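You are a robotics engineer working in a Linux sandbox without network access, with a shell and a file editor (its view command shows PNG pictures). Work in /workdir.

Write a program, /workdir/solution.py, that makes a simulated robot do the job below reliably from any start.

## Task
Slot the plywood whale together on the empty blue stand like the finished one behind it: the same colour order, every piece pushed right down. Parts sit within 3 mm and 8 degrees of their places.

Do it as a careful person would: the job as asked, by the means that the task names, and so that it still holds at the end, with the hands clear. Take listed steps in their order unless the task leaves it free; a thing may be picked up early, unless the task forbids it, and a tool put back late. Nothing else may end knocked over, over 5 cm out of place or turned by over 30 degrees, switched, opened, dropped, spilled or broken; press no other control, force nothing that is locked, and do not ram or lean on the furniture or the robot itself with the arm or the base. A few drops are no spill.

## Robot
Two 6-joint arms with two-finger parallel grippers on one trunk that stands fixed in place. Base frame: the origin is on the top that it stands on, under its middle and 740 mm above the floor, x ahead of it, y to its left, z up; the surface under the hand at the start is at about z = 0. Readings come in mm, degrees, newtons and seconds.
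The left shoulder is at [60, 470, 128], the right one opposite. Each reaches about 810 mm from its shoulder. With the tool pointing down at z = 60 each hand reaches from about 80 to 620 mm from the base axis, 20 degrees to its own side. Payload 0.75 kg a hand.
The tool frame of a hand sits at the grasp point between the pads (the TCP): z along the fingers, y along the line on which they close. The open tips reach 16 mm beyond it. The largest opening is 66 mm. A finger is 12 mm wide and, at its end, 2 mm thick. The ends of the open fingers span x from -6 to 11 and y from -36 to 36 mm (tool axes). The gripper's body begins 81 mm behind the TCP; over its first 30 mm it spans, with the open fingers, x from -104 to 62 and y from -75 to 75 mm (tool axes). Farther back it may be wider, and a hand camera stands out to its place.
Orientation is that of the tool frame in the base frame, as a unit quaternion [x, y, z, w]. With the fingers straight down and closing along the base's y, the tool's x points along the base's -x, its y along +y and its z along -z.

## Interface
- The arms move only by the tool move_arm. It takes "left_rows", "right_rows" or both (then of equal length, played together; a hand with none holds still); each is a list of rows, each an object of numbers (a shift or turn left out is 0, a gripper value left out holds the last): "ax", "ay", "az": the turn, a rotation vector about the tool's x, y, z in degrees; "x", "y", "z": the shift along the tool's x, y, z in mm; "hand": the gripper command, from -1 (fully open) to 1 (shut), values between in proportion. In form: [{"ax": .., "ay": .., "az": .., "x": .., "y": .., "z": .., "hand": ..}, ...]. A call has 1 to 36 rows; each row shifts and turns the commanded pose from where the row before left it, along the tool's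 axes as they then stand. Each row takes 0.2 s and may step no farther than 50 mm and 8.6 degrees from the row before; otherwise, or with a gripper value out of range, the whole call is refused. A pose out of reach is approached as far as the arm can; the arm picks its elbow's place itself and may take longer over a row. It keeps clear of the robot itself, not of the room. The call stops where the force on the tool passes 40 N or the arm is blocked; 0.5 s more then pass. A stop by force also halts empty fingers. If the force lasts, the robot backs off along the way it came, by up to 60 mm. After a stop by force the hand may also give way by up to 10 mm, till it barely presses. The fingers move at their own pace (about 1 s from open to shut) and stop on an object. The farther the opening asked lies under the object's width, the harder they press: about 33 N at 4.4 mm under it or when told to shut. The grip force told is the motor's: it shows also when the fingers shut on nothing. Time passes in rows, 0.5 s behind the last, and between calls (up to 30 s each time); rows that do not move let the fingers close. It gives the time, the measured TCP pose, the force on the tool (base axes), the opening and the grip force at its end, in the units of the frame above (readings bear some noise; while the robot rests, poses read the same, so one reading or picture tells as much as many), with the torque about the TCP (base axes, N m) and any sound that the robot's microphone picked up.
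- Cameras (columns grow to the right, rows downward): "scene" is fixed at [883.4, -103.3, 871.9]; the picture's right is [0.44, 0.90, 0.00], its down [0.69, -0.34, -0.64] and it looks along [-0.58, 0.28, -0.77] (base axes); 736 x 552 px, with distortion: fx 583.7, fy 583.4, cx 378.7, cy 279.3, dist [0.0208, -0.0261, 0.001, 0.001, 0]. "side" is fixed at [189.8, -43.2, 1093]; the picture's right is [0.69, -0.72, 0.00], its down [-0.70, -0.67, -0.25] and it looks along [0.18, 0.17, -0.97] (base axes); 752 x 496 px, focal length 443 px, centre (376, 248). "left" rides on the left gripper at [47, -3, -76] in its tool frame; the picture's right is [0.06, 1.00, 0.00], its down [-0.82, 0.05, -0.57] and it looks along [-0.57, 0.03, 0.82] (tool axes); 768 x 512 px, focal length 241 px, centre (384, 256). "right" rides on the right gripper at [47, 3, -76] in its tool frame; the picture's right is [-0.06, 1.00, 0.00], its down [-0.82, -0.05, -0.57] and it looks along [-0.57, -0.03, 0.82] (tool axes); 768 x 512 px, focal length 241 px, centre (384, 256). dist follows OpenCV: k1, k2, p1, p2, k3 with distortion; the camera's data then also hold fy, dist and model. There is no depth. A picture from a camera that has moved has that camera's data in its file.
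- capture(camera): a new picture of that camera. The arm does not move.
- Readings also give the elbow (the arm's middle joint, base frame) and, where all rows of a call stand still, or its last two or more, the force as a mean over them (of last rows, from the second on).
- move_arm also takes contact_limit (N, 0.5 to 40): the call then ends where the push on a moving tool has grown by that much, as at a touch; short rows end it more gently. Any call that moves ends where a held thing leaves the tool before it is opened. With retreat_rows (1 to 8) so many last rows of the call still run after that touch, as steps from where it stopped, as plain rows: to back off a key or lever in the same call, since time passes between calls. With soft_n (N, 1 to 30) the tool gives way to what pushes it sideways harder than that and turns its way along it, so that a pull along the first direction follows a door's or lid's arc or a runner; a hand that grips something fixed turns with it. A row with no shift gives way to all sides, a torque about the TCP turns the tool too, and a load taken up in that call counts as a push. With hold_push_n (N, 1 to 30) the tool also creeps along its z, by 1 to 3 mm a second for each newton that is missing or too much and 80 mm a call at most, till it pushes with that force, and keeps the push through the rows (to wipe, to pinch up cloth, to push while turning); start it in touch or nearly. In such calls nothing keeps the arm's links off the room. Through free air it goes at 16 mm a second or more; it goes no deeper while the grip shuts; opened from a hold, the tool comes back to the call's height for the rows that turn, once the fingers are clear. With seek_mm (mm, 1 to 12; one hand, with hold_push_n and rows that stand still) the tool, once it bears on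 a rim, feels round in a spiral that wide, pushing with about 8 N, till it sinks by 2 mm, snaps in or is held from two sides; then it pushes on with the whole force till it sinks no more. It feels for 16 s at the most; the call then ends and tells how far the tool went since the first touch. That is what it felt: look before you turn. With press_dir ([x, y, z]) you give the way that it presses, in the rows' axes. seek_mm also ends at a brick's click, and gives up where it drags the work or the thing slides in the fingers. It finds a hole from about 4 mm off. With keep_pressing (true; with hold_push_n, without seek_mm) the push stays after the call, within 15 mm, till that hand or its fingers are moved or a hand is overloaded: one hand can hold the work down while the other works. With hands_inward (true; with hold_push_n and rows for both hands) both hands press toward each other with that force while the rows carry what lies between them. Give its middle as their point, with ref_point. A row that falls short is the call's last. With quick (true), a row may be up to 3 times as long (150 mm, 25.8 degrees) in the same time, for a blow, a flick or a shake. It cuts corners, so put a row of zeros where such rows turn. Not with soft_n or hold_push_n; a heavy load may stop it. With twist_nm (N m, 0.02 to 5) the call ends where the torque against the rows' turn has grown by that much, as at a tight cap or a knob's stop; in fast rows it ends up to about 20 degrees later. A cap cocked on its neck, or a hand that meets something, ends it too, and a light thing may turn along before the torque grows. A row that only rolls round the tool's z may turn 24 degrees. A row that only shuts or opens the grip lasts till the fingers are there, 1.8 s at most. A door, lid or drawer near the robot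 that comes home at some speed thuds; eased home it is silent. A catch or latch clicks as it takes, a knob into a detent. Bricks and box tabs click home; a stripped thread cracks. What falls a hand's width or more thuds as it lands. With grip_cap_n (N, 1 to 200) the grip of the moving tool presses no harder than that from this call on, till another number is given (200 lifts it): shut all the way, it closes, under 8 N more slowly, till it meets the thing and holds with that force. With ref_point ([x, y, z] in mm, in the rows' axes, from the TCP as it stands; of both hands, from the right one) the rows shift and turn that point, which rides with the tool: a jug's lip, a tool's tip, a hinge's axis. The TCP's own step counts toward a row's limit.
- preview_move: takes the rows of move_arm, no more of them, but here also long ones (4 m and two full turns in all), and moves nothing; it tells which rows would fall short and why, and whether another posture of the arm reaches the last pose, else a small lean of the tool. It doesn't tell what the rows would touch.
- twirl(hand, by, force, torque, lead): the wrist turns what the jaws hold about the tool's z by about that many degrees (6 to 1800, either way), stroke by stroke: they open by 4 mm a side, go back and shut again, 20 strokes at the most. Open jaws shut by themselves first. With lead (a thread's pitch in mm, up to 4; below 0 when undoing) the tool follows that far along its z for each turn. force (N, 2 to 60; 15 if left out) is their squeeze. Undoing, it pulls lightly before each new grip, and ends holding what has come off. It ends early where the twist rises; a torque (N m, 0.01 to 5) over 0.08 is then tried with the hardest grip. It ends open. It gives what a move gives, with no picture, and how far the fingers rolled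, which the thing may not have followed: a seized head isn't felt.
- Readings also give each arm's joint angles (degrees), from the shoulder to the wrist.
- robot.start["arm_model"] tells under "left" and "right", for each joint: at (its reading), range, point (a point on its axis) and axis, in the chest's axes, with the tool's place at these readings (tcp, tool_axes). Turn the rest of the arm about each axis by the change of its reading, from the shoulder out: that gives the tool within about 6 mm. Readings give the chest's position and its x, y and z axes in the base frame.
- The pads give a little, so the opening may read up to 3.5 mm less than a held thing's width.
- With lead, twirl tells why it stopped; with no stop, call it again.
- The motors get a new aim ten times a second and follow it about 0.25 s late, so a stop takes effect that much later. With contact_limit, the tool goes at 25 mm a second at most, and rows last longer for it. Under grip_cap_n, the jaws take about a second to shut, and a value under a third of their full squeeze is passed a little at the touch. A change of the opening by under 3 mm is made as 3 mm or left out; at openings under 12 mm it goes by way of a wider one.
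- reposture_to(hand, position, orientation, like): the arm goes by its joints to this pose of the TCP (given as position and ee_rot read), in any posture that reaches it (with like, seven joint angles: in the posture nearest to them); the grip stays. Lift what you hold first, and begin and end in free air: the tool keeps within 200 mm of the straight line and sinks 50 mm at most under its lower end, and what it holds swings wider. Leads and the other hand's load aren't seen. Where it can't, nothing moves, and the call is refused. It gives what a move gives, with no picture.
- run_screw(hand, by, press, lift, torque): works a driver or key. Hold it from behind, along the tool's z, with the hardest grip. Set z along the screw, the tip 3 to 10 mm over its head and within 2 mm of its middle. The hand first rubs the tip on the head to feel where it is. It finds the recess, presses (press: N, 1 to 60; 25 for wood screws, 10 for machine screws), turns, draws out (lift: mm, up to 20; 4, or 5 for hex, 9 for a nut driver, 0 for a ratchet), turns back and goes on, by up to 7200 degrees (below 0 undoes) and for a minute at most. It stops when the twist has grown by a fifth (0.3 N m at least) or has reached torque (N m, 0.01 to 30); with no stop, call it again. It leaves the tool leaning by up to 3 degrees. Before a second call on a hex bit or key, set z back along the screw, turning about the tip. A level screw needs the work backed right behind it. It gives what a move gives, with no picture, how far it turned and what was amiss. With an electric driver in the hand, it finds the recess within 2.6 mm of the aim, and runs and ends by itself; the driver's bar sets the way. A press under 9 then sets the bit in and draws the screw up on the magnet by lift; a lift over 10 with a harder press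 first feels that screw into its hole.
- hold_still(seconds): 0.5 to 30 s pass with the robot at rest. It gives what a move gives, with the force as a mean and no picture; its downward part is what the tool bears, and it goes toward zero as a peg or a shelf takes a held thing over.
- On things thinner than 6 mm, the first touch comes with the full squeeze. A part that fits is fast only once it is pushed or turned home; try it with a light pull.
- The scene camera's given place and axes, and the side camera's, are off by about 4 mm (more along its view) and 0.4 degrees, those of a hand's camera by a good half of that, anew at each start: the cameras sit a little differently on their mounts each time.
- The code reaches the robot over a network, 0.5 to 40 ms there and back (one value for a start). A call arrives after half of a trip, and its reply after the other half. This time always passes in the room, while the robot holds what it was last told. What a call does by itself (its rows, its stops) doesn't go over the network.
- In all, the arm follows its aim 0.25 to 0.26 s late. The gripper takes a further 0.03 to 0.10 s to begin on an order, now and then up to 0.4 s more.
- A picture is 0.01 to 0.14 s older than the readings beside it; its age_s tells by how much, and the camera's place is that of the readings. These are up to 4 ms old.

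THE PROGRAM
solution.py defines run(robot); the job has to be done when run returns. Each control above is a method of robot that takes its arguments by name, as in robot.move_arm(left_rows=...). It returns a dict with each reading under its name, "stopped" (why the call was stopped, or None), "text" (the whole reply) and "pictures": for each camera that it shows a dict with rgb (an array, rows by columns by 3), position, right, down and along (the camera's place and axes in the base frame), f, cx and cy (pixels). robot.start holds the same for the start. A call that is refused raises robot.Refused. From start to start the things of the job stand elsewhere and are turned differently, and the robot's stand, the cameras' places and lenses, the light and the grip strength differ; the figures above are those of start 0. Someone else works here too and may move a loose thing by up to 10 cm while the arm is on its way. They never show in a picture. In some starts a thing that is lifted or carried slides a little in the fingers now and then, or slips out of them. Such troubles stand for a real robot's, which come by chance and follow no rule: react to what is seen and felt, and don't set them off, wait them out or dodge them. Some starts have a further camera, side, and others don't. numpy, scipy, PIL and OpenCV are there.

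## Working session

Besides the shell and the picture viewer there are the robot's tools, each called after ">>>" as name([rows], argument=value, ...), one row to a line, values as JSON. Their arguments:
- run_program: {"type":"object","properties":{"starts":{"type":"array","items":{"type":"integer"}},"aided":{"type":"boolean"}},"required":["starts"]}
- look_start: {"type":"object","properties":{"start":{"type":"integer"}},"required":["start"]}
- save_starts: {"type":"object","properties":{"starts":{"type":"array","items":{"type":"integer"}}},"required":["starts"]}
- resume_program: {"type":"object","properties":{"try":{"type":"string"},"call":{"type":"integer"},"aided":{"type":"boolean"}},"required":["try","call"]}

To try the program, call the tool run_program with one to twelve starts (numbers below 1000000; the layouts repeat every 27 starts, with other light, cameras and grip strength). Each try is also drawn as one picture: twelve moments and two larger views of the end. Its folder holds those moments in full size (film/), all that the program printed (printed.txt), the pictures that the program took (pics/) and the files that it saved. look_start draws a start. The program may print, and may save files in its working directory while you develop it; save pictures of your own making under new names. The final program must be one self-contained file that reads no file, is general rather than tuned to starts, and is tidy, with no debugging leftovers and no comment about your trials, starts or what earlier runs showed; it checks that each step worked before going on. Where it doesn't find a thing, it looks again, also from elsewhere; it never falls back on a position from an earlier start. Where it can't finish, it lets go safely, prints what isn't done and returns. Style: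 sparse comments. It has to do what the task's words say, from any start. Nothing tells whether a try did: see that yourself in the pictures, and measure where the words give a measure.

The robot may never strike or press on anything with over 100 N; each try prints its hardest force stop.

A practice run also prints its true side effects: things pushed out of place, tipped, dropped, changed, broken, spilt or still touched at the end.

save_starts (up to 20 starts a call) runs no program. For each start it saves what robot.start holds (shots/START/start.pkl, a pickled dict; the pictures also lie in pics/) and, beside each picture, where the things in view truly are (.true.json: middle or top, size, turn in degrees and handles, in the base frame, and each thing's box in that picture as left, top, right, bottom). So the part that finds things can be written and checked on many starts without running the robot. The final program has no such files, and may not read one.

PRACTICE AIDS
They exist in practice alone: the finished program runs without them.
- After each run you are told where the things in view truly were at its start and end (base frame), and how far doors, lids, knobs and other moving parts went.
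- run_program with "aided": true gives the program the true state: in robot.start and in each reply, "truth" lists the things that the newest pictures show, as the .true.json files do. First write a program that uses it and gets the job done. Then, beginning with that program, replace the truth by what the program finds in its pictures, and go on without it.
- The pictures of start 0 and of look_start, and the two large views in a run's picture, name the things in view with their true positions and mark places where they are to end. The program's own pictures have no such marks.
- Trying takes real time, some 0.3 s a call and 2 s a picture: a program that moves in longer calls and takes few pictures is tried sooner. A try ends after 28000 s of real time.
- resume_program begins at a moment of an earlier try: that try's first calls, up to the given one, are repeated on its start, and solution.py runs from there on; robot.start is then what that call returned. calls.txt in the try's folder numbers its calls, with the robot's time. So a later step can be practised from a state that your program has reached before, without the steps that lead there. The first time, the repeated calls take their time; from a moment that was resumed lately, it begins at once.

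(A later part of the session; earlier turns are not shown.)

```bash
cd /workdir; cat src/d_*.py
```

```text
# ---------------------------------------------------------------- what is where

class Thing:
    """A frame that rides on its parent, with a shape and a colour if it can be seen."""

    def __init__(self, name, parent=None, pose=np.eye(4), shape=None, colour=""):
        self.name, self.parent, self.pose, self.shape, self.colour = name, parent, pose, shape, colour
        self.tumbled, self.losses = False, 0

    def world(self):
        return self.pose if self.parent is None else self.parent.world() @ self.pose

    def rides_on(self, other):
        return self is other or (self.parent is not None and self.parent.rides_on(other))

    def meshed(self):
        return False

    def nudge(self, move):
        self.pose = self.pose @ from_vec(move)

    def lever(self):
        return np.eye(6)


def carry_over(T):
    """Turns a small move of the frame T into the same move of the frame that T is given in."""
    R, M = T[:3, :3], np.zeros((6, 6))
    M[:3, :3], M[3:, 3:], M[:3, 3:] = R, R, np.radians(np.cross(T[:3, 3], R.T).T)
    return M


class Belief:
    """How far off the things may be: one covariance over six numbers (mm, degrees) for each."""

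    def __init__(self):
        self.things, self.cov = [], np.zeros((0, 0))

    def span(self, thing):
        if thing not in self.things:
            self.things.append(thing)
            self.cov = np.pad(self.cov, (0, 6))
        first = 6 * self.things.index(thing)
        return slice(first, first + 6)

    def loosen(self, thing, give, about=np.eye(4)):
        k, root = self.span(thing), carry_over(about) * give
        self.cov[k, k] += root @ root.T

    def put(self, thing, parent, pose, give, about=np.eye(4)):
        k = self.span(thing)
        self.cov[k], self.cov[:, k], thing.parent, thing.pose = 0, 0, parent, pose
        self.loosen(thing, give, about)

    def slopes(self, thing, reference):
        """How each of the numbers moves the thing, in its own axes, against the reference."""
        back, A = inv(thing.world()), np.zeros((6, len(self.cov)))
        for node in self.things:
            sign = thing.rides_on(node) - (reference is not None and reference.rides_on(node))
            if sign:
                A[:, self.span(node)] = sign * carry_over(back @ node.world()) @ node.lever()
        return A

    def spread(self, thing, reference=None):
        A = self.slopes(thing, reference)
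        return np.sqrt(np.diag(A @ self.cov @ A.T).clip(0))

    def remember(self):
        return [(t, dict(vars(t))) for t in self.things], self.cov.copy()

    def recall(self, memory):
        for thing, state in memory[0]:
            vars(thing).update(state)
        self.things, self.cov = [thing for thing, _ in memory[0]], memory[1].copy()


# ---------------------------------------------------------------- seeing

# hue, its spread, least and most saturation, after balancing on the table's colour
COLOURS = {"red": (0, 9, 0.5, 1), "orange": (22, 8, 0.7, 1), "yellow": (46, 9, 0.66, 1), "green": (112, 26, 0.35, 1),
           "teal": (174, 23, 0.22, 1), "blue": (221, 14, 0.36, 1), "purple": (280, 25, 0.28, 1),
           "wood": (26, 8, 0.35, 0.7), "table": (48, 9, 0.33, 0.6), "white": (0, 999, 0, 0.3)}
TABLE_RGB = np.array([1.0, 0.88, 0.535])


def step(x, width):
    return np.clip(0.5 + x / width, 0, 1)


def likeness(rgb, colour):
    """How well balanced pixels (0 to 1) fit a colour's name, from 0 to 1."""
    if colour == "rib":
        return np.max([likeness(rgb, each) for each in RIB_SIZES], axis=0)
    hsv = cv2.cvtColor(np.ascontiguousarray(rgb, np.float32).reshape(-1, 1, 3), cv2.COLOR_RGB2HSV).reshape(rgb.shape)
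    hue, sat, value = np.moveaxis(hsv, -1, 0)
    mid, spread, low, high = COLOURS[colour]
    off = abs((hue - mid + 180) % 360 - 180)
    return (step(spread * 1.2 - off, spread * 0.8) * step(sat - low + (low == 0), 0.12) * step(high - sat + (high == 1), 0.1)
            * step(value - (0.28 if colour == "white" else 0.06), 0.06))


def in_shade(rgb, colour):
    """In the shade, lit only by the yellow table, the cool colours turn grey."""
    value = rgb.max(-1)
    return 0.6 * step(0.22 - value, 0.06) * step(rgb[..., 2] / (value + 1e-3) - 0.65, 0.15) * (COLOURS.get(colour, [0])[0] > 150)


def table_balance(rgb):
    """Channel gains that give the table its usual colour."""
    rgb, gains = rgb[::4, ::4].astype(np.float32) / 255, np.ones(3)
    hue, sat, value = np.moveaxis(cv2.cvtColor(rgb, cv2.COLOR_RGB2HSV), -1, 0)
    table = (hue > 33) & (hue < 65) & (sat > 0.28) & (sat < 0.68) & (value > 0.2) & (value < 0.95)
    if table.mean() > 0.03:
        gains = TABLE_RGB / np.median(rgb[table] / rgb[table].sum(1, keepdims=True), axis=0)
    return np.clip(gains / gains.mean(), 0.8, 1.25)


def camera_pose(picture):
    R = np.array([picture["right"], picture["down"], picture["along"]], float).T
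    return frame(picture["position"], Rotation.from_matrix(R).as_matrix())


def sample(image, px):
    flat = np.clip(px, -1e4, 1e4).reshape(-1, 2).astype(np.float32)
    count = len(flat)
    flat = np.vstack([flat, np.zeros((1024 - count % 1024, 2), np.float32)]).reshape(-1, 1024, 2)
    out = cv2.remap(image, flat, None, cv2.INTER_LINEAR, borderMode=cv2.BORDER_REPLICATE)
    return out.reshape((-1,) + image.shape[2:])[:count].reshape(px.shape[:-1] + image.shape[2:])


class Eye:
    """What a camera can see past the robot, which is given as balls."""

    def __init__(self, picture, camera, balls):
        self.camera, self.dist = camera, picture.get("dist")
        self.size = np.array(picture["rgb"].shape[1::-1])
        self.f = np.array([picture["f"], picture.get("fy", picture["f"])])
        self.centre = np.array([picture["cx"], picture["cy"]]) - 0.5
        self.cover = np.full(self.size[::-1], 5000, np.float32)
        centres, radii = apply(inv(camera.world()), balls[:, :3]), balls[:, 3:] + 1.5
        away = np.linalg.norm(centres, axis=1, keepdims=True)
        u = unit(np.cross(centres, [0.01, 1, 0]))
        v, angle = np.cross(unit(centres), u), np.radians(np.arange(0, 360, 30))[:, None, None]
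        rings = self.pixels(centres + radii * 1.04 * (u * np.cos(angle) + v * np.sin(angle))).clip(-3000, 3000).astype(np.int32)
        for k in np.argsort(-away[:, 0]):
            if centres[k, 2] > radii[k, 0]:
                cv2.fillConvexPoly(self.cover, rings[:, k].copy(), float(away[k, 0] - radii[k, 0] / 2))

    def pixels(self, local):
        xy = local[..., :2] / np.maximum(local[..., 2:], 1.0)
        if self.dist is not None:
            k1, k2, p1, p2, k3 = self.dist
            r2 = np.minimum((xy ** 2).sum(-1, keepdims=True), 1.5)
            xy = (xy * (1 + r2 * (k1 + r2 * (k2 + r2 * k3))) + 2 * xy * (xy @ [p2, p1])[..., None] + r2 * [p2, p1])
        return xy * self.f + self.centre

    def open_at(self, px, away):
        return ((px > 2) & (px < self.size - 3)).all(-1) & (sample(self.cover, px) > away)

    def project(self, points):
        """The points' pixels, and whether they are in the picture and in front of the robot."""
        local = apply(inv(self.camera.world()), points)
        px = self.pixels(local)
        return px, (local[..., 2] > 15) & self.open_at(px, np.linalg.norm(local, axis=-1))

    def first_hits(self, points, things):
        """For the rays through the points: how far along them each thing is met."""
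        eye = self.camera.world()[:3, 3]
        rays, hits = unit(points - eye), np.full((len(things), len(points)), np.inf)
        for k, thing in enumerate(things):
            T = thing.world()
            if (np.linalg.norm(np.cross(rays, apply(T, thing.shape.middle) - eye), axis=1) < thing.shape.radius).any():
                hits[k] = thing.shape.hit(apply(inv(T), eye), apply(inv(T), points))
        return hits

    def outline(self, thing, scene):
        """The thing's visible silhouette: its own points, their pixels, the normals, the colours behind."""
        camera = self.camera.world()
        T = inv(camera) @ thing.world()
        own, normals = thing.shape.contour(inv(T)[:3, 3])
        local, normals = apply(T, own), normals @ T[:3, :3].T
        px, across, away = self.pixels(local), unit(normals[:, :2]), np.linalg.norm(local, axis=1)
        keep = np.flatnonzero((local[:, 2] > 15) & self.open_at(px + 3 * across, away) & self.open_at(px - 2 * across, away))
        keep = keep[np.unique(np.c_[px[keep] // 2.5, across[keep] > 0.01], axis=0, return_index=True)[1]]
        own, local, normals, px, across, away = (a[keep] for a in (own, local, normals, px, across, away))
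        width = 1.5 * local[:, 2:] / self.f[0]
        spots = np.vstack([local + normals * np.maximum(0.7, width), local - normals * width])
        beyond, within = np.hsplit(self.first_hits(apply(camera, spots), scene), 2)
        others = np.array([t is not thing for t in scene])
        clear = (np.minimum(beyond.min(0), within[others].min(0, initial=np.inf)) > 1 - 2 / away) & np.isinf(beyond[~others][0])
        behind = np.where(np.isfinite(beyond.min(0)), np.array([t.colour for t in scene])[beyond.argmin(0)], "")
        return own[clear], px[clear], across[clear], behind[clear]

    def slopes(self, thing, own, across):
        """The pixels of the thing's points, and how far they go along their normals as it moves."""
        T = inv(self.camera.world()) @ thing.world()
        local = apply(T, own)
        slope = across * self.f / local[:, 2:]
        slope = np.c_[slope, -(slope * local[:, :2]).sum(1) / local[:, 2]] @ T[:3, :3]
        return self.pixels(local), np.c_[slope, np.radians(np.cross(own, slope))]


class View(Eye):
    """One picture."""

    def __init__(self, picture, camera, balls, balance):
        super().__init__(picture, camera, balls)
        self.rgb = cv2.GaussianBlur(picture["rgb"].astype(np.float32) * (balance / 255).astype(np.float32), (0, 0), 0.5)
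        self.maps = {}

    def like(self, colour, blur=0.0):
        if (colour, blur) not in self.maps:
            self.maps[colour, blur] = (cv2.GaussianBlur(self.like(colour), (0, 0), blur) if blur
                                       else likeness(self.rgb, colour).astype(np.float32))
        return self.maps[colour, blur]

    def unexplained(self, colour, known):
        """The likeness to a colour, but for where known things of that colour are."""
        free, back = np.ones(self.size[::-1], np.uint8), inv(self.camera.world())
        for thing in known:
            if thing.colour == colour or {thing.colour, colour} & {"rib"}:
                faces = [apply(back @ thing.world(), thing.shape.in_space(thing.shape.poly, w)) for w in np.linspace(-1, 1, 3) * thing.shape.half]
                for face in faces:
                    if face[:, 2].min() > 15:
                        px = self.pixels(face).round().astype(np.int32)
                        cv2.polylines(cv2.fillPoly(free, [px], 0), [px], True, 0, 3)
        return self.like(colour) * free

    def showing(self, thing, scene, colour):
        """How much like the colour each visible spot of the thing is."""
        points = apply(thing.world(), thing.shape.within)
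        px, clear = self.project(points)
        clear &= self.first_hits(points, [t for t in scene if t is not thing]).min(0, initial=np.inf) > 1
        return sample(self.like(colour), px[clear])

    def find_edges(self, px, across, colour, behind, reach):
        """How far along each normal the thing's colour ends, and how plain that edge is."""
        offsets = np.arange(-reach - 4, reach + 4.01, 0.5)
        spots = px[:, None] + across[:, None] * offsets[:, None]
        side = across[:, None, ::-1] * [1, -1]
        profile = sum(sample(self.rgb, spots + k * side) for k in (-0.8, 0, 0.8)) / 3
        mine = ndimage.uniform_filter1d(np.maximum(likeness(profile, colour), in_shade(profile, colour)), 3, axis=1)
        tone = np.log(profile + 0.06)
        change = tone[:, 4:] - tone[:, :-4]
        change = np.linalg.norm(change - 0.6 * change.mean(-1, keepdims=True), axis=-1)
        k = np.arange(8, len(offsets) - 8)
        strength = change[:, k - 2]
        peak = (strength >= change[:, k - 3]) & (strength > change[:, k - 1]) & (strength > 0.05)
        alike = (behind == colour)[:, None] | (colour == "white")
        score = (peak * np.minimum(strength / 0.2, 1) * (1 + 0.3 * np.minimum(strength, 1)) * mine[:, k - 4]
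                 * (1 - np.where(alike, 0.5, 0.9) * mine[:, k + 4]))
        best = k[(score * np.exp(-0.5 * (offsets[k] / reach) ** 2)).argmax(1)]
        rows = np.arange(len(px))
        window = profile[rows[:, None], best[:, None] + np.arange(-4, 5)]
        contrast = window[:, 0] - window[:, -1]
        share = ((window - window[:, -1:]) * contrast[:, None]).sum(-1) / ((contrast ** 2).sum(-1)[:, None] + 1e-6)
        fine = 0.5 * (np.clip(share, -0.2, 1.2).sum(1) - 4.5)
        return offsets[best] + np.clip(fine, -1, 1), np.minimum(score[rows, best - 8], 1)

    def swing(self, seen, scene, degrees):
        """The turn of the camera, up to so many degrees, that best lays the things on their colours."""
        marks = []
        for thing in seen:
            _, px, across, behind = self.outline(thing, scene)
            k = np.flatnonzero(behind != thing.colour)[::2]
            spots = np.vstack([px[k] - 2 * across[k], px[k] + 3 * across[k]])
            marks.append((thing.colour, 100 * np.c_[(spots - self.centre) / self.f, np.ones(len(spots))]))
        best = np.zeros(3)
        for spans, counts, blur in (((1, 1, 0.5), (13, 13, 3), degrees * 0.4), ((0.25, 0.25, 0.3), (7, 7, 5), 1.0)):
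            axes = [np.linspace(-degrees, degrees, n) * span for span, n in zip(spans, counts)]
            turns = best + np.stack(np.meshgrid(*axes), -1).reshape(-1, 3)
            R, score = Rotation.from_rotvec(turns, degrees=True).as_matrix(), -((turns / degrees) ** 2).sum(1)
            for colour, rays in marks:
                inside, outside = np.hsplit(sample(self.like(colour, blur), self.pixels(rays @ R)), 2)
                score += (inside - outside).sum(1)
            best = turns[score.argmax()]
        return np.r_[0, 0, 0, best]


class Fit:
    """Corrects the belief, cameras and arms included, till the silhouettes lie on the pictures' edges."""

    def __init__(self, belief, views, seen, scene, coarse=()):
        self.belief, self.prior, self.moved = belief, belief.cov, np.zeros(len(belief.cov))
        for view in coarse:
            A = belief.slopes(view.camera, seen[0])
            cov = A @ self.prior @ A.T
            swing = view.swing(seen, scene, float(np.clip(3 * np.sqrt(cov.diagonal()[3:].max()) + 2, 3, 11)))
            self.move_to(self.moved + self.prior @ A.T @ np.linalg.solve(cov + 0.01 * np.eye(6), swing))
        widest = np.inf
        for cap in (13, 8, 5, 3, 2):
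            if cap < widest or cap == 2:
                widest = self.match(views, seen, scene, cap)
                for share in (2, 3, 4):
                    self.improve(share)
        self.surprise = self.moved @ np.linalg.solve(self.prior + 1e-6 * np.eye(len(self.prior)), self.moved)

    def move_to(self, moved):
        for thing, move in zip(self.belief.things, (moved - self.moved).reshape(-1, 6)):
            if move.any():
                thing.nudge(move)
        self.moved = moved

    def match(self, views, seen, scene, cap):
        self.marks = []
        for view, thing in itertools.product(views, seen):
            own, px, across, behind = view.outline(thing, scene)
            if len(own) > 5:
                J = view.slopes(thing, own, across)[1] @ self.belief.slopes(thing, view.camera)
                reach = min(cap, max(2, round(3 * np.sqrt(((J @ self.prior) * J).sum(1).mean()))))
                offset, plain = view.find_edges(px, across, thing.colour, behind, reach)
                self.marks.append((view, thing, own, px + across * offset[:, None], across, plain, reach))
        return max((mark[-1] for mark in self.marks), default=0)

    def improve(self, share):
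        count = len(self.moved)
        normal, pull = np.zeros((count, count)), np.zeros(count)
        for view, thing, own, found, across, plain, reach in self.marks:
            px, J = view.slopes(thing, own, across)
            miss, scale = ((found - px) * across).sum(1), max(reach / share, 0.6)
            weight = plain * (plain > 0.15) / (1 + (miss / scale) ** 2) ** 2 / max(1, scale) / (0.4 + len(own) / 80)
            if thing.colour == "wood":
                weight /= 10
            A = self.belief.slopes(thing, view.camera)
            normal += A.T @ (J.T @ (J * weight[:, None])) @ A
            pull += A.T @ (J.T @ (miss * weight))
        cov = np.linalg.solve(np.eye(count) + self.prior @ normal, self.prior)
        self.belief.cov = (cov + cov.T) / 2
        self.move_to(self.belief.cov @ (pull + normal @ self.moved))

    def support(self, *things, view=None):
        """The share of the things' silhouette points that lie on an edge, and how many points there are."""
        good = total = 0
        for v, thing, own, found, across, plain, _ in self.marks:
            if thing in things and view in (None, v):
                miss = ((found - v.slopes(thing, own, across)[0]) * across).sum(1)
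                good, total = good + ((abs(miss) < 1.2) & (plain > 0.15)).sum(), total + len(own)
        return good / max(total, 1), total


class Hunt:
    """Tells how well things would cover their colours, where the known things don't explain these."""

    def __init__(self, views, known):
        self.views, self.known, self.maps = views, known, {}

    def evidence(self, colour, points, inside, doubt=0):
        total, count = 0, 0
        for view in self.views:
            if (view, colour) not in self.maps:
                own = view.unexplained(colour, self.known)
                self.maps[view, colour] = (-own, own - view.like("table"))
            px, clear = view.project(points)
            total, count = total + sample(self.maps[view, colour][inside], px) * clear, count + clear
        return (total / np.maximum(count + doubt, 1)).astype(np.float32)

    def patches(self, thing, near):
        """Spots in space, the likeliest first, at which the views agree on a lone patch of the thing's colour."""
        pitch, heights = 8, np.array([4, 14, 26, 42, 62, 88, 118, 148])
        grid = np.stack(np.meshgrid(np.arange(-300, 640, pitch), np.arange(-640, 640, pitch), heights, indexing="ij"), -1)
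        own = cv2.GaussianBlur(-self.evidence(thing.colour, grid, 0, 1), (0, 0), 1)
        r = int(thing.shape.radius / pitch) + 2
        ring = cv2.circle(np.zeros((2 * r + 1, 2 * r + 1), np.uint8), (r, r), r, 1)
        score = (own - 0.6 * cv2.dilate(own, ring) - heights / 1500) / (1 + ((grid[..., :2] - near) ** 2).sum(-1) / 500 ** 2)
        peaks = (score == ndimage.maximum_filter(score, (2 * r + 1, 2 * r + 1, 5))) & (score > 0.15)
        return grid[peaks][np.argsort(-score[peaks])]

    def tumble(self, thing, spot):
        """Poses about the spot, the likeliest first, for a plate that may lie or lean in any way."""
        options, reach = [], 0.45 * thing.shape.radius
        leans = [(tilt, azimuth) for tilt, count in ((0, 1), (20, 6), (42, 10), (66, 14), (90, 16))
                 for azimuth in np.linspace(0, 360, count, endpoint=False)]
        for (tilt, azimuth), lift in itertools.product(leans, (-10, 0, 10)):
            plane = shift(*spot) @ turn("z", azimuth) @ turn("y", tilt) @ shift(z=lift)
            for side in (90, -90)[:1 + (thing.shape is BODY)]:
                ghost = Thing("ghost", None, plane @ turn("x", side) @ shift(*-thing.shape.middle), thing.shape, thing.colour)
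                score, move = self.sweep([ghost], plane, (reach, reach), 180, thing.shape.radius / 12)
                lowest = apply(move @ ghost.pose, thing.shape.in_space(thing.shape.poly))[:, 2].min()
                options.append((score + min(lowest + 3, 0) / 50, move @ ghost.pose))
        return [pose for _, pose in sorted(options, key=lambda option: -option[0])]

    def sweep(self, group, plane, reach, degrees, pitch):
        """The best score, and the move that gives it, as the group slides and turns in the plane's x and y."""
        size = sum(thing.shape.radius for thing in group)
        marks = [(thing.colour, inside, thing.shape.radius / size / len(points), apply(inv(plane) @ thing.world(), points))
                 for thing in group for inside, points in enumerate((thing.shape.around, thing.shape.within)) if inside or thing.colour != "rib"]
        points = np.vstack([mark[3] for mark in marks])
        kinds = [(colour, inside, weight, round(z / pitch / 2) * pitch * 2) for colour, inside, weight, spots in marks for z in spots[:, 2]]
        radius = np.linalg.norm(points[:, :2], axis=1).max()
        pad, (nx, ny) = int(radius / pitch) + 1, (np.array(reach) // pitch).astype(int)
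        grid = np.moveaxis(np.mgrid[-nx - pad:nx + pad + 1, -ny - pad:ny + pad + 1, :1], 0, -1)[:, :, 0] * pitch
        layers = {(colour, inside, z): self.evidence(colour, apply(plane, grid + [0, 0, z]), inside)
                  for colour, inside, z in {(colour, inside, z) for colour, inside, _, z in kinds}}
        best = (-np.inf, None)
        for angle in np.linspace(-degrees, degrees, 2 * int(np.radians(degrees) * radius / pitch / 2) + 3):
            cells = np.round(apply(turn("z", angle), points)[:, :2] / pitch).astype(int) + pad
            score = np.zeros((2 * nx + 1, 2 * ny + 1), np.float32)
            for (i, j), (colour, inside, weight, z) in zip(cells, kinds):
                score += np.float32(weight) * layers[colour, inside, z][i:i + 2 * nx + 1, j:j + 2 * ny + 1]
            i, j = np.unravel_index(score.argmax(), score.shape)
            if score[i, j] > best[0]:
                best = (score[i, j], plane @ on_table((i - nx) * pitch, (j - ny) * pitch, angle) @ inv(plane))
        return best
```

```bash
cd /workdir; cat src/e_*.py src/f_*.py
```

```text
# ---------------------------------------------------------------- arms

JOINT_LOW = np.array([-170, -95, 24, -168, 16, -168.0])
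JOINT_HIGH = np.array([170, 66, 165, 168, 120, 168.0])
UPPER_ARM, FOREARM, HAND = np.array([60, 0, 300.0]), 300.0, 199.7
PAD = np.array([5.0, 0, 7.0])
WIDE, EMPTY = 66.0, 2.0
# along the tool's z: a finger's back and front, and how far its outside stands from the gap
FINGER = np.array([(-70, -21, 21, 28), (-55, -29, 30, 28), (-40, -25, 28, 26), (-20, -15, 18, 18), (0, -6, 14, 9), (16, 0, 11, 2)], float)
PALM = np.array([(x, y, -96, 20) for x in (-16, 6) for y in np.linspace(-60, 60, 7)]
                + [(x, y, z, 19) for x in (-103, -82, -60) for y in (-10, 10) for z in (-105, -126)]
                + [(52, y, -84, 14) for y in (-12, 12)] + [(36, 0, -100, 20)] + [(0, 0, z, 42) for z in (-135, -170, -205)], float)


def spin(axis, degrees):
    """Rotation matrices about y (1) or z (2) for an array of angles."""
    c, s = np.cos(np.radians(degrees)), np.sin(np.radians(degrees))
    R = np.zeros(np.shape(degrees) + (3, 3))
    i, j = (axis + 1) % 3, (axis + 2) % 3
    R[..., axis, axis], R[..., i, i], R[..., j, j], R[..., i, j], R[..., j, i] = 1, c, c, -s, s
    return R


@functools.lru_cache
def hand_balls(gap):
    """Balls (centre and radius, tool frame) that fill the hand."""
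    balls = []
    for z in (14, 9, 4, -2, -8, -15, -22, -30, -39, -49, -60, -72):
        back, front, out = (np.interp(z, FINGER[:, 0], FINGER[:, k]) for k in (1, 2, 3))
        inner = (16 - z) * 0.12
        r = max((out - inner) / 2, 1.5)
        count = int(np.ceil((front - back - 2 * r) / max(r, 4))) + 1
        balls += [(x, s * (gap / 2 + out - r), z, r) for x in np.linspace(back + r, front - r, count) for s in (-1, 1)]
    return np.vstack([balls, PALM])


class Chain(Thing):
    """An arm's tool frame on its base. Joints: waist, shoulder, elbow, forearm roll, wrist pitch, wrist roll."""

    def __init__(self, shoulder):
        super().__init__("arm", Thing("shoulder", pose=shift(*shoulder)))
        self.sign, self.q, self.offsets = -np.sign(shoulder[1]), np.zeros(6), np.zeros(6)
        self.known = (None, None)

    def world(self):
        key = self.q.tobytes() + self.offsets.tobytes() + self.parent.pose.tobytes()
        if key != self.known[0]:
            self.known = (key, self.tool(self.q))
        return self.known[1]

    def nudge(self, move):
        self.offsets = self.offsets + move

    def lever(self):
        return self.jacobian(self.q)

    def links(self, q):
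        """The axis of each joint, a point on it, and the tool's frame."""
        q, base = q + self.offsets, self.parent.pose
        waist = base[:3, :3] @ spin(2, self.sign * q[..., 0])
        upper = waist @ spin(1, q[..., 1])
        fore = upper @ spin(1, q[..., 2])
        wrist = fore @ spin(2, self.sign * q[..., 3]) @ spin(1, q[..., 4])
        elbow = base[:3, 3] + upper @ UPPER_ARM
        centre = elbow + fore[..., 2] * FOREARM
        T = np.zeros(q.shape[:-1] + (4, 4))
        T[..., :3, :3], T[..., :3, 3], T[..., 3, 3] = wrist @ spin(2, self.sign * q[..., 5]), centre + wrist[..., 2] * HAND, 1
        axes = [self.sign * waist[..., 2], upper[..., 1], upper[..., 1], self.sign * fore[..., 2], wrist[..., 1], self.sign * wrist[..., 2]]
        shoulder = np.broadcast_to(base[:3, 3], elbow.shape)
        return np.stack(axes, -2), np.stack([shoulder, shoulder, elbow, centre, centre, centre], -2), T

    def tool(self, q):
        return self.links(q)[2]

    def joints(self, T):
        """The joints for tool frames, with nan beyond reach."""
        T = inv(self.parent.pose) @ T
        w = T[..., :3, 3] - T[..., :3, 2] * HAND
        d, upper = np.linalg.norm(w, axis=-1), np.linalg.norm(UPPER_ARM)
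        crook = np.arctan2(UPPER_ARM[0], UPPER_ARM[2])
        with np.errstate(invalid="ignore"):
            elbow = np.degrees(np.arccos((d * d - upper ** 2 - FOREARM ** 2) / (2 * upper * FOREARM)) + crook)
            lift = np.degrees(np.arccos(w[..., 2] / d) - np.arccos((d * d + upper ** 2 - FOREARM ** 2) / (2 * d * upper)) - crook)
        waist = np.degrees(np.arctan2(w[..., 1], w[..., 0]))
        R = np.swapaxes(spin(2, waist) @ spin(1, lift + elbow), -1, -2) @ T[..., :3, :3]
        roll, pitch, twist = np.degrees([np.arctan2(R[..., 1, 2], R[..., 0, 2]), np.arccos(R[..., 2, 2].clip(-1, 1)),
                                         np.arctan2(R[..., 2, 1], -R[..., 2, 0])])
        return np.stack([self.sign * waist, lift, elbow, self.sign * roll, pitch, self.sign * twist], -1) - self.offsets

    def weight(self, q):
        """The torque (N m) that the arm's weight puts on each joint."""
        axes, points, T = self.links(q)
        shoulder, elbow, wrist = (points[..., k:k + 1, :] for k in (1, 2, 3))
        loads = [(7.8, 0.3 * shoulder + 0.7 * elbow, 2), (7.2, 0.45 * elbow + 0.55 * wrist, 4),
                 (8.8, (T @ [-15, 0, -115, 1])[..., None, :3], 6)]
        return sum((np.cross(at - points, [0, 0, -newtons / 1000]) * axes).sum(-1) * (np.arange(6) < borne_by)
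                   for newtons, at, borne_by in loads)

    def jacobian(self, q):
        """The tool's shift (mm) and turn (degrees) in its own axes for a degree of each joint."""
        axes, points, T = self.links(q)
        return np.hstack([np.radians(np.cross(axes, T[:3, 3] - points)) @ T[:3, :3], axes @ T[:3, :3]]).T

    def balls(self, q, hand):
        """Centres and radii of balls that fill the arm and the given hand."""
        _, points, T = self.links(q)
        shoulder, elbow, wrist = points[..., 1:2, :], points[..., 2:3, :], points[..., 3:4, :]
        t = np.linspace(0, 0.86, 7)[:, None]
        centres = [shoulder + (elbow - shoulder) * (t[4:] + 0.1), elbow + (wrist - elbow) * t,
                   hand[:, :3] @ np.swapaxes(T[..., :3, :3], -1, -2) + T[..., None, :3, 3]]
        return np.concatenate(centres, -2), np.r_[[70] * 3, 55, 48, [42] * 5, hand[:, 3]]


def joint_room(q):
    """Degrees to the nearest joint limit; negative beyond it."""
    return np.nan_to_num(np.minimum(q - JOINT_LOW, JOINT_HIGH - q), nan=-99).min(-1)


def fixtures(chains):
    """Balls that fill the mast and the arms' bases."""
    balls = [(0, 0, 15, 55), (0, 0, 60, 44)] + [(-0.31 * (z - 70), 0, z, 27) for z in range(100, 900, 30)]
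    for chain in chains:
        x, y, _ = chain.parent.pose[:3, 3]
        balls += [(x, y, 45, 74), (x, y, 115, 62), (x - 135, y, 20, 68)]
        balls += [(x + 88 * np.cos(a), y + 88 * np.sin(a), 5, 22) for a in np.radians(range(0, 360, 20))]
    return np.array(balls, float)


class Room:
    """What an arm has to keep away from."""

    def __init__(self, things, balls, floor, walls):
        self.solids = [(t.shape, inv(t.world() @ t.shape.place)) for t in things]
        self.balls, self.floor, self.walls = balls, floor, walls

    def clearance(self, centres, radii, far=60.0):
        """The least gap in each posture, up to far."""
        shape = centres.shape[:-1]
        points, radii = centres.reshape(-1, 3), np.broadcast_to(radii, shape).ravel()
        gap = np.minimum(np.min([points[:, 2] - self.floor, points[:, 0] - self.walls[0], self.walls[1] - points[:, 0]], axis=0) - radii, far)
        low = np.flatnonzero(points[:, 2] - radii < 420)
        for solid, back in self.solids:
            p = apply(back, points[low])
            near = np.maximum(np.maximum(solid.low - p[:, :2], p[:, :2] - solid.high).max(1), abs(p[:, 2]) - solid.half) - radii[low] < gap[low]
            k = low[near]
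            gap[k] = np.minimum(gap[k], solid.distance(apply(solid.place, p[near])) - radii[k])
        for part in np.array_split(np.arange(len(points)), len(points) // 4000 + 1):
            p = points[part]
            reach = self.balls[:, 3:] + radii.max() + far
            balls = self.balls[((self.balls[:, :3] > p.min(0) - reach) & (self.balls[:, :3] < p.max(0) + reach)).all(1)]
            if len(balls):
                gap[part] = np.minimum(gap[part], (cdist(p, balls[:, :3]) - balls[:, 3]).min(1) - radii[part])
        return gap.reshape(shape).min(-1)


def densify(chain, way, mm, degrees):
    """Points along straight joint moves, no farther apart than this at the tool."""
    out = [way[0]]
    for a, b in zip(way, way[1:]):
        T = chain.tool(np.linspace(a, b, 9))
        length = np.linalg.norm(np.diff(T[:, :3, 3], axis=0), axis=1).max() * 8
        angle = Rotation.from_matrix(np.swapaxes(T[:-1, :3, :3], 1, 2) @ T[1:, :3, :3]).magnitude().max() * 8
        count = int(max(length / mm, np.degrees(angle) / degrees, abs(b - a).max() / degrees / 1.3)) + 1
        out += list(np.linspace(a, b, count + 1)[1:])
    return np.array(out)


def find_way(chain, hand, rooms, start, goal, margin, rng):
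    """Joint waypoints that keep the margin in each room; it may taper to what the two ends have."""
    def gaps(q):
        return np.array([room.clearance(*chain.balls(q, hand), far=margin + 1) for room in rooms])

    ends = np.array([start, goal])
    end_gaps, end_points = gaps(ends), chain.tool(ends)[:, :3, 3]
    weights = np.array([1, 1, 1, 0.5, 0.5, 0.35])

    def free(a, b):
        q = densify(chain, [a, b], 12, 4)
        away = cdist(chain.tool(q)[:, :3, 3], end_points) + 2 * cdist(q * weights, ends * weights)
        need = np.minimum(margin, (end_gaps[:, None] - 2 + 0.12 * away).min(2))
        return all((gaps(q[k::4]) >= need[:, k::4]).all() for k in (2, 0, 1, 3) if k < len(q))

    if free(start, goal):
        return [start, goal]
    trees = [[[start]], [[goal]]]
    for count in range(700):
        own, other = trees[count % 2], trees[1 - count % 2]
        branch = own[rng.integers(len(own))]
        T = chain.tool(branch[-1])
        if count < 120 or rng.random() < 0.5:
            q = chain.joints(shift(*rng.normal((0, 0, 70), 45)) @ T @ shift(z=-rng.uniform(0, 70)))
        else:
            q = branch[-1] + rng.normal(0, 20, 6) / weights
        if rng.random() < 0.4:
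            q = q + (ends[1 - count % 2] - q) * rng.uniform(0, 0.6, 6)
        if joint_room(q) < 0 or gaps(q).min() < margin or not free(branch[-1], q):
            continue
        own.append(branch + [q])
        for twig in sorted(other, key=lambda w: np.linalg.norm((w[-1] - q) * weights) + 15 * len(w))[:3]:
            if free(q, twig[-1]):
                way = own[-1] + twig[::-1]
                way = way[::-1] if count % 2 else way
                for k in range(len(way) - 2, 0, -1):
                    if free(way[k - 1], way[k + 1]):
                        del way[k]
                return way
    return None


class Stuck(Exception):
    """A step that didn't work."""


class NotNow(Stuck):
    """A step for which there is no way as things stand."""


def reading(state, name):
    return frame(state[name + "_position"], Rotation.from_quat(state[name + "_ee_rot"]).as_matrix())


class Arm:
    """Moves one arm. Its aim is set off from the wanted joints by their sag and friction."""
    SAG = np.array([0, 0.13, 0.12, 0.5, 0.35, 0])
    FRICTION, FRICTION_BY_LOAD = np.array([0.12, 0.22, 0.25, 0.18, 0.17, 0.2]), np.array([0, 0.075, 0.05, 0, 0, 0])
    PLAY = np.array([0.3, 0.3, 0.3, 0.1, 0.1, 0.1])

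    def __init__(self, name, robot, belief):
        self.name, self.robot, self.belief, start = name, robot, belief, robot.start
        shoulder = np.round(np.add(start["chest position"], start["arm_model"][name]["point"][1]))
        self.told, self.chain = Chain(shoulder), Chain(shoulder)
        self.hand = Thing(name + " hand", self.chain)
        self.camera = Thing(name, self.hand, inv(reading(start, name)) @ camera_pose(start["pictures"][name]))
        belief.loosen(self.chain.parent, (4, 4, 2, 0.5, 0.5, 0.5))
        belief.loosen(self.chain, (0.8, 0.8, 1, 2.2, 2, 2))
        belief.loosen(self.camera, (1.8, 1.8, 2.2, 0.2, 0.2, 0.2))
        self.other, self.load, self.friction = None, None, self.FRICTION.copy()
        self.doubt = np.tile(np.diag([0.0, 0.01]), (6, 1, 1))
        self.read(start)
        self.guess_aim()

    def read(self, state):
        coarse, fine = np.delete(state[self.name + "_joint angles"], 2), self.told.joints(reading(state, self.name))
        self.q = self.chain.q = fine if abs(fine - coarse).max() < 2 else coarse
        self.gap = state[self.name + "_finger_gap"]

    def guess_aim(self):
        self.aim = self.q - self.SAG * self.told.weight(self.q)
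        self.doubt[:, 0, 0] += 0.2

    def pose(self):
        return self.hand.world()

    def bulk(self):
        """Balls that fill the hand and its load, in the tool's frame."""
        if self.load is None:
            return hand_balls(self.gap)
        return np.vstack([hand_balls(self.gap), self.load.shape.balls(self.load.pose)])

    def balls(self, q=None, hand=None):
        return np.column_stack(self.chain.balls(self.q if q is None else q, self.bulk() if hand is None else hand))

    def send(self, rows):
        for first in range(0, len(rows), 36):
            try:
                state = self.robot.move_arm(**{self.name + "_rows": rows[first:first + 36]})
            except self.robot.Refused as refusal:
                self.guess_aim()
                raise Stuck(str(refusal)) from refusal
            self.read(state)
            self.other.read(state)
            self.belief.put(self.hand, self.chain, np.eye(4), self.PLAY)
            self.belief.loosen(self.other.hand, self.PLAY / 4)
            if state["stopped"] or "out of reach" in state["text"]:
                self.guess_aim()
                raise Stuck(f"the {self.name} arm was stopped: {state['stopped'] or 'a row fell short'}")
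        for arm in (self, self.other):
            if arm.load is not None and arm.gap < EMPTY:
                raise Stuck(f"the {arm.load.name} slipped out of the {arm.name} hand")

    def follow(self, path, free=True):
        """Goes through the joint positions, one to a row, then eases off so that the joints don't creep."""
        start = self.q
        way = np.clip(np.diff(np.vstack([start, path]), axis=0) * len(path) / 0.08, -1, 1)
        load = self.told.weight(path)
        rests = path - self.SAG * load
        aims = rests + way * (self.friction + self.FRICTION_BY_LOAD * abs(load))
        T = self.told.tool(densify(self.told, np.vstack([self.aim, aims, aims[-1], aims[-1], rests[-1]]), 45, 8))
        self.aim = rests[-1]
        self.send([dict(zip(("x", "y", "z", "ax", "ay", "az"), to_vec(inv(a) @ b).tolist())) for a, b in zip(T, T[1:])])
        self.doubt += np.diag([1, 0.04]) * (0.002 + (0.003 * np.linalg.norm(path[-1] - start)) ** 2)
        if abs(path[-1] - self.q).max() > 6:
            self.guess_aim()
            raise Stuck(f"the {self.name} arm didn't get there")
        if free:
            self.learn(path[-1] - self.q, way[-1])

    def learn(self, miss, way):
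        """Shares what each joint missed by between a wrong aim and its friction."""
        slopes = np.c_[np.ones(6), way] * (abs(way) > 0.9)[:, None]
        shared = (self.doubt @ slopes[..., None])[..., 0]
        gain = shared / ((slopes * shared).sum(1, keepdims=True) + 0.15 ** 2)
        self.doubt -= gain[:, :, None] * shared[:, None]
        miss = miss.clip(-1, 1)
        self.aim = self.aim - gain[:, 0] * miss
        self.friction = np.clip(self.friction + gain[:, 1] * miss, self.FRICTION - 0.2, self.FRICTION + 0.35)

    def travel(self, way):
        path = densify(self.chain, way, 3, 0.6)
        done, picks = 0, []
        for _ in path:
            done += min(int(min(done + 3, len(path) - done) ** 0.65), 10)
            if done >= len(path) - 1:
                break
            picks.append(done)
        self.follow(path[picks + [-1]])

    def line(self, goal, pace=6.0, free=True):
        start = self.pose()
        move = to_vec(inv(start) @ goal)
        count = int(max(np.linalg.norm(move[:3]), 3 * np.linalg.norm(move[3:])) / pace) + 1
        shares = np.r_[np.arange(1, count), count - 0.35, count] / count
        path = self.chain.joints(np.array([start @ from_vec(move * share) for share in shares]))
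        if joint_room(path).min() < -3:
            raise Stuck(f"the {self.name} arm can't reach")
        self.follow(path, free)

    def settle(self, goal, spots, within, tries=4):
        """Corrects till these spots of the tool's frame are near where the goal has them; height counts less."""
        for _ in range(tries):
            miss = (apply(self.pose(), spots) - apply(goal, spots)) * [1, 1, 0.4]
            if np.linalg.norm(miss, axis=-1).max() < within:
                return
            self.line(goal)

    def rise_if_stretched(self):
        """A straight elbow may balk at bending, and the hand then sinks."""
        if self.q[2] < 16:
            self.travel([self.q, self.q - [0, 12, 0, 0, 12, 0]])

    def relax(self):
        self.follow(self.q[None], free=False)

    def grip(self, gap):
        self.send([{"hand": float(np.clip(1 - gap / 33, -1, 1))}])

    def open_to(self, gap):
        if abs(self.gap - gap) > 3:
            self.grip(gap)


# ---------------------------------------------------------------- grasps and postures

Grasp = namedtuple("Grasp", "price frame width")
BACK_OFF = shift(z=-36)


def opening(width):
    return min(width + 16, WIDE)


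def pinch(spot, tilt):
    """The tool's frame on a plate's faces: pads at the spot, leaning by tilt, the camera on the side of x."""
    return shift(spot[0], 0, spot[1]) @ turn("y", 180 + tilt) @ turn("z", 180) @ shift(*-PAD)


def piece_grasps(shape):
    """Pinches near the top of a piece."""
    spots, grasps = shape.inner_points(1.0, 3), []
    for tilt, off_middle in itertools.product(range(-30, 91, 10), (1, 0)):
        s, c = np.sin(np.radians(tilt)), np.cos(np.radians(tilt))
        pad = spots[:, None] + np.array([(8, -4.5), (8, 4.5), (0, -6), (0, 6), (-11, 0)]) @ [[-s, -c], [c, -s]]
        depth, side = shape.outside(pad), pad[:, :4, 0] * np.sign(tilt + 1)
        cost = ((depth[:, :4] + 1).clip(0).sum(1) + 0.3 * abs(depth[:, 4] - 2) + 0.1 * abs(spots[:, 0]) - 0.12 * spots[:, 1]
                + 3 * off_middle * (8 - side.min(1)).clip(0))
        spot = spots[cost.argmin()]
        price = ((tilt - 35) / 30) ** 2 + abs(spot[0]) / 15
        grasps += [Grasp(price, turn("z", flip) @ pinch(spot, tilt), PLY) for flip in (0, 180)]
    return grasps


def body_grasps():
    """Pinches on the teeth between the body's slots."""
    grasps = []
    for (x, *_, near), (beyond, _, far, _) in zip(SLOTS[:6], SLOTS[1:7]):
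        spot = (x + beyond) / 2, (near + far) / 2 - 12
        for tilt, flip in itertools.product(range(-60, 61, 10), (0, 180)):
            price = ((tilt - 10) / 25) ** 2 + ((spot[0] - 5) / 35) ** 2
            grasps.append(Grasp(price, shift(spot[0]) @ turn("z", flip) @ pinch((0, spot[1]), tilt), PLY))
    return grasps


def rim_grasps(shape):
    """Pinches from all sides, for a plate that isn't upright."""
    grasps, every = [], int(shape.radius / 4.5)
    for point, normal in zip(shape.rim[::every], shape.rim_normal[::every]):
        if shape.outside(point - 11 * normal) < -7 and shape.outside(point + 20 * normal) > 15:
            x, z = point - 11 * normal
            lean = np.degrees(np.arctan2(*normal))
            grasps += [Grasp(8, shift(x, 0, z) @ turn("y", lean + tilt) @ turn("z", flip) @ pinch((0, 0), 0), PLY)
                       for tilt in (-35, 0, 35) for flip in (0, 180)]
    return grasps


def edge_grasps(x, z, width):
    """Grasps by the fingertips across a plate that lies on one face."""
    return [Grasp(8 + abs(tilt) / 8, shift(x, 0, z) @ turn("x", side + tilt) @ turn("z", roll) @ shift(-5.5, 0, -13.8 - abs(tilt) / 11), width)
            for side in (90, -90) for roll in (90, -90) for tilt in (0, -15, 15, -32, 32, -48, 48)]


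def strain(arm, poses, gap, room, least):
    """A cost for going through the poses with fingers this wide; inf where it can't."""
    q = arm.chain.joints(np.array(poses))
    slack = joint_room(q).min()
    if slack < least:
        return np.inf
    clear = room.clearance(*arm.chain.balls(q, hand_balls(gap)), far=8).min()
    return np.inf if clear < least else (max(0, 16 - slack) / 8) ** 2 + ((8 - clear) / 4) ** 2


def pick_strain(arm, pose, grasp, room):
    T = pose @ grasp.frame
    return grasp.price / 2 + strain(arm, [T, T @ BACK_OFF, shift(z=60) @ T], opening(grasp.width), room, 2.5 if grasp.width == PLY else -1)


def crowding(held, wanted):
    """A cost for how near the two hands of a handover come; inf if they might touch."""
    a, b = hand_balls(opening(held.width)), hand_balls(opening(wanted.width))
    gap = (cdist(apply(held.frame, a[:, :3]), apply(wanted.frame, b[:, :3])) - a[:, 3:] - b[:, 3]).min()
    return np.inf if gap < 4 else (max(0, 13 - gap) / 2) ** 2


def cheapest(options, count):
    """Of options that begin with their cost."""
    return sorted((option for option in options if np.isfinite(option[0])), key=lambda option: option[0])[:count]


def meeting_place(giver, held, taker, wanted, room, rng):
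    """A pose of the part in the air at which both arms can hold it; None if there is none."""
    count = 3000
    T = np.tile(np.eye(4), (count, 1, 1))
    lean = rng.normal(0, (0, 25, 18), (count, 3)) + rng.uniform(-180, 180, (count, 1)) * [1, 0, 0]
    lean[:, 1:] *= 1 if held.width == PLY else 3
    T[:, :3, :3] = Rotation.from_euler("ZYX", lean, degrees=True).as_matrix()
    T[:, :3, 3] = rng.uniform((130, -90, 250), (400, 90, 380), (count, 3)) - T[:, :3, :3] @ held.frame[:3, 3]
    q = [arm.chain.joints(T @ grasp.frame @ move) for arm, grasp in ((giver, held), (taker, wanted)) for move in (np.eye(4), BACK_OFF)]
    slack = np.min([joint_room(each) for each in q], axis=0)
    cost = -np.minimum(slack, 25) + 0.15 * np.linalg.norm(lean[:, 1:], axis=1) + 0.03 * (abs(q[0][:, 3:]) + abs(q[2][:, 3:])).sum(1)
    for k in [k for k in np.argsort(cost) if slack[k] > 4][:25]:
        one, other = giver.balls(q[0][k], PALM), taker.balls(q[2][k], PALM)
        links = len(one) - len(PALM)
        gaps = cdist(one[:, :3], other[:, :3]) - one[:, 3:] - other[:, 3]
        if min(gaps[:links].min(), gaps[:, :links].min()) > 25 and min(room.clearance(b[:, :3], b[:, 3]) for b in (one, other)) > 45:
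            return T[k]
    return None


def viewpoints(arm, points, rng, count, distances, heights):
    """Joints and camera frames from which the arm's camera has one of the points in front of its fingers."""
    around = np.c_[rng.uniform(-180, 180, count), 90 + rng.uniform(*heights, count), 180 + rng.normal(0, 25, count)]
    T = np.tile(np.eye(4), (count, 1, 1))
    T[:, :3, :3] = Rotation.from_euler("ZYZ", around, degrees=True).as_matrix()
    T[:, :3, 3] = rng.choice(np.atleast_2d(points), count) - T[:, :3, 2] * rng.uniform(*distances, (count, 1))
    T[:, :3, :3] = T[:, :3, :3] @ spin(1, rng.uniform(4, 34, count))
    T = T @ shift(*-arm.camera.pose[:3, 3])
    q = arm.chain.joints(T)
    good = joint_room(q) > 3
    return q[good], T[good] @ arm.camera.pose
```

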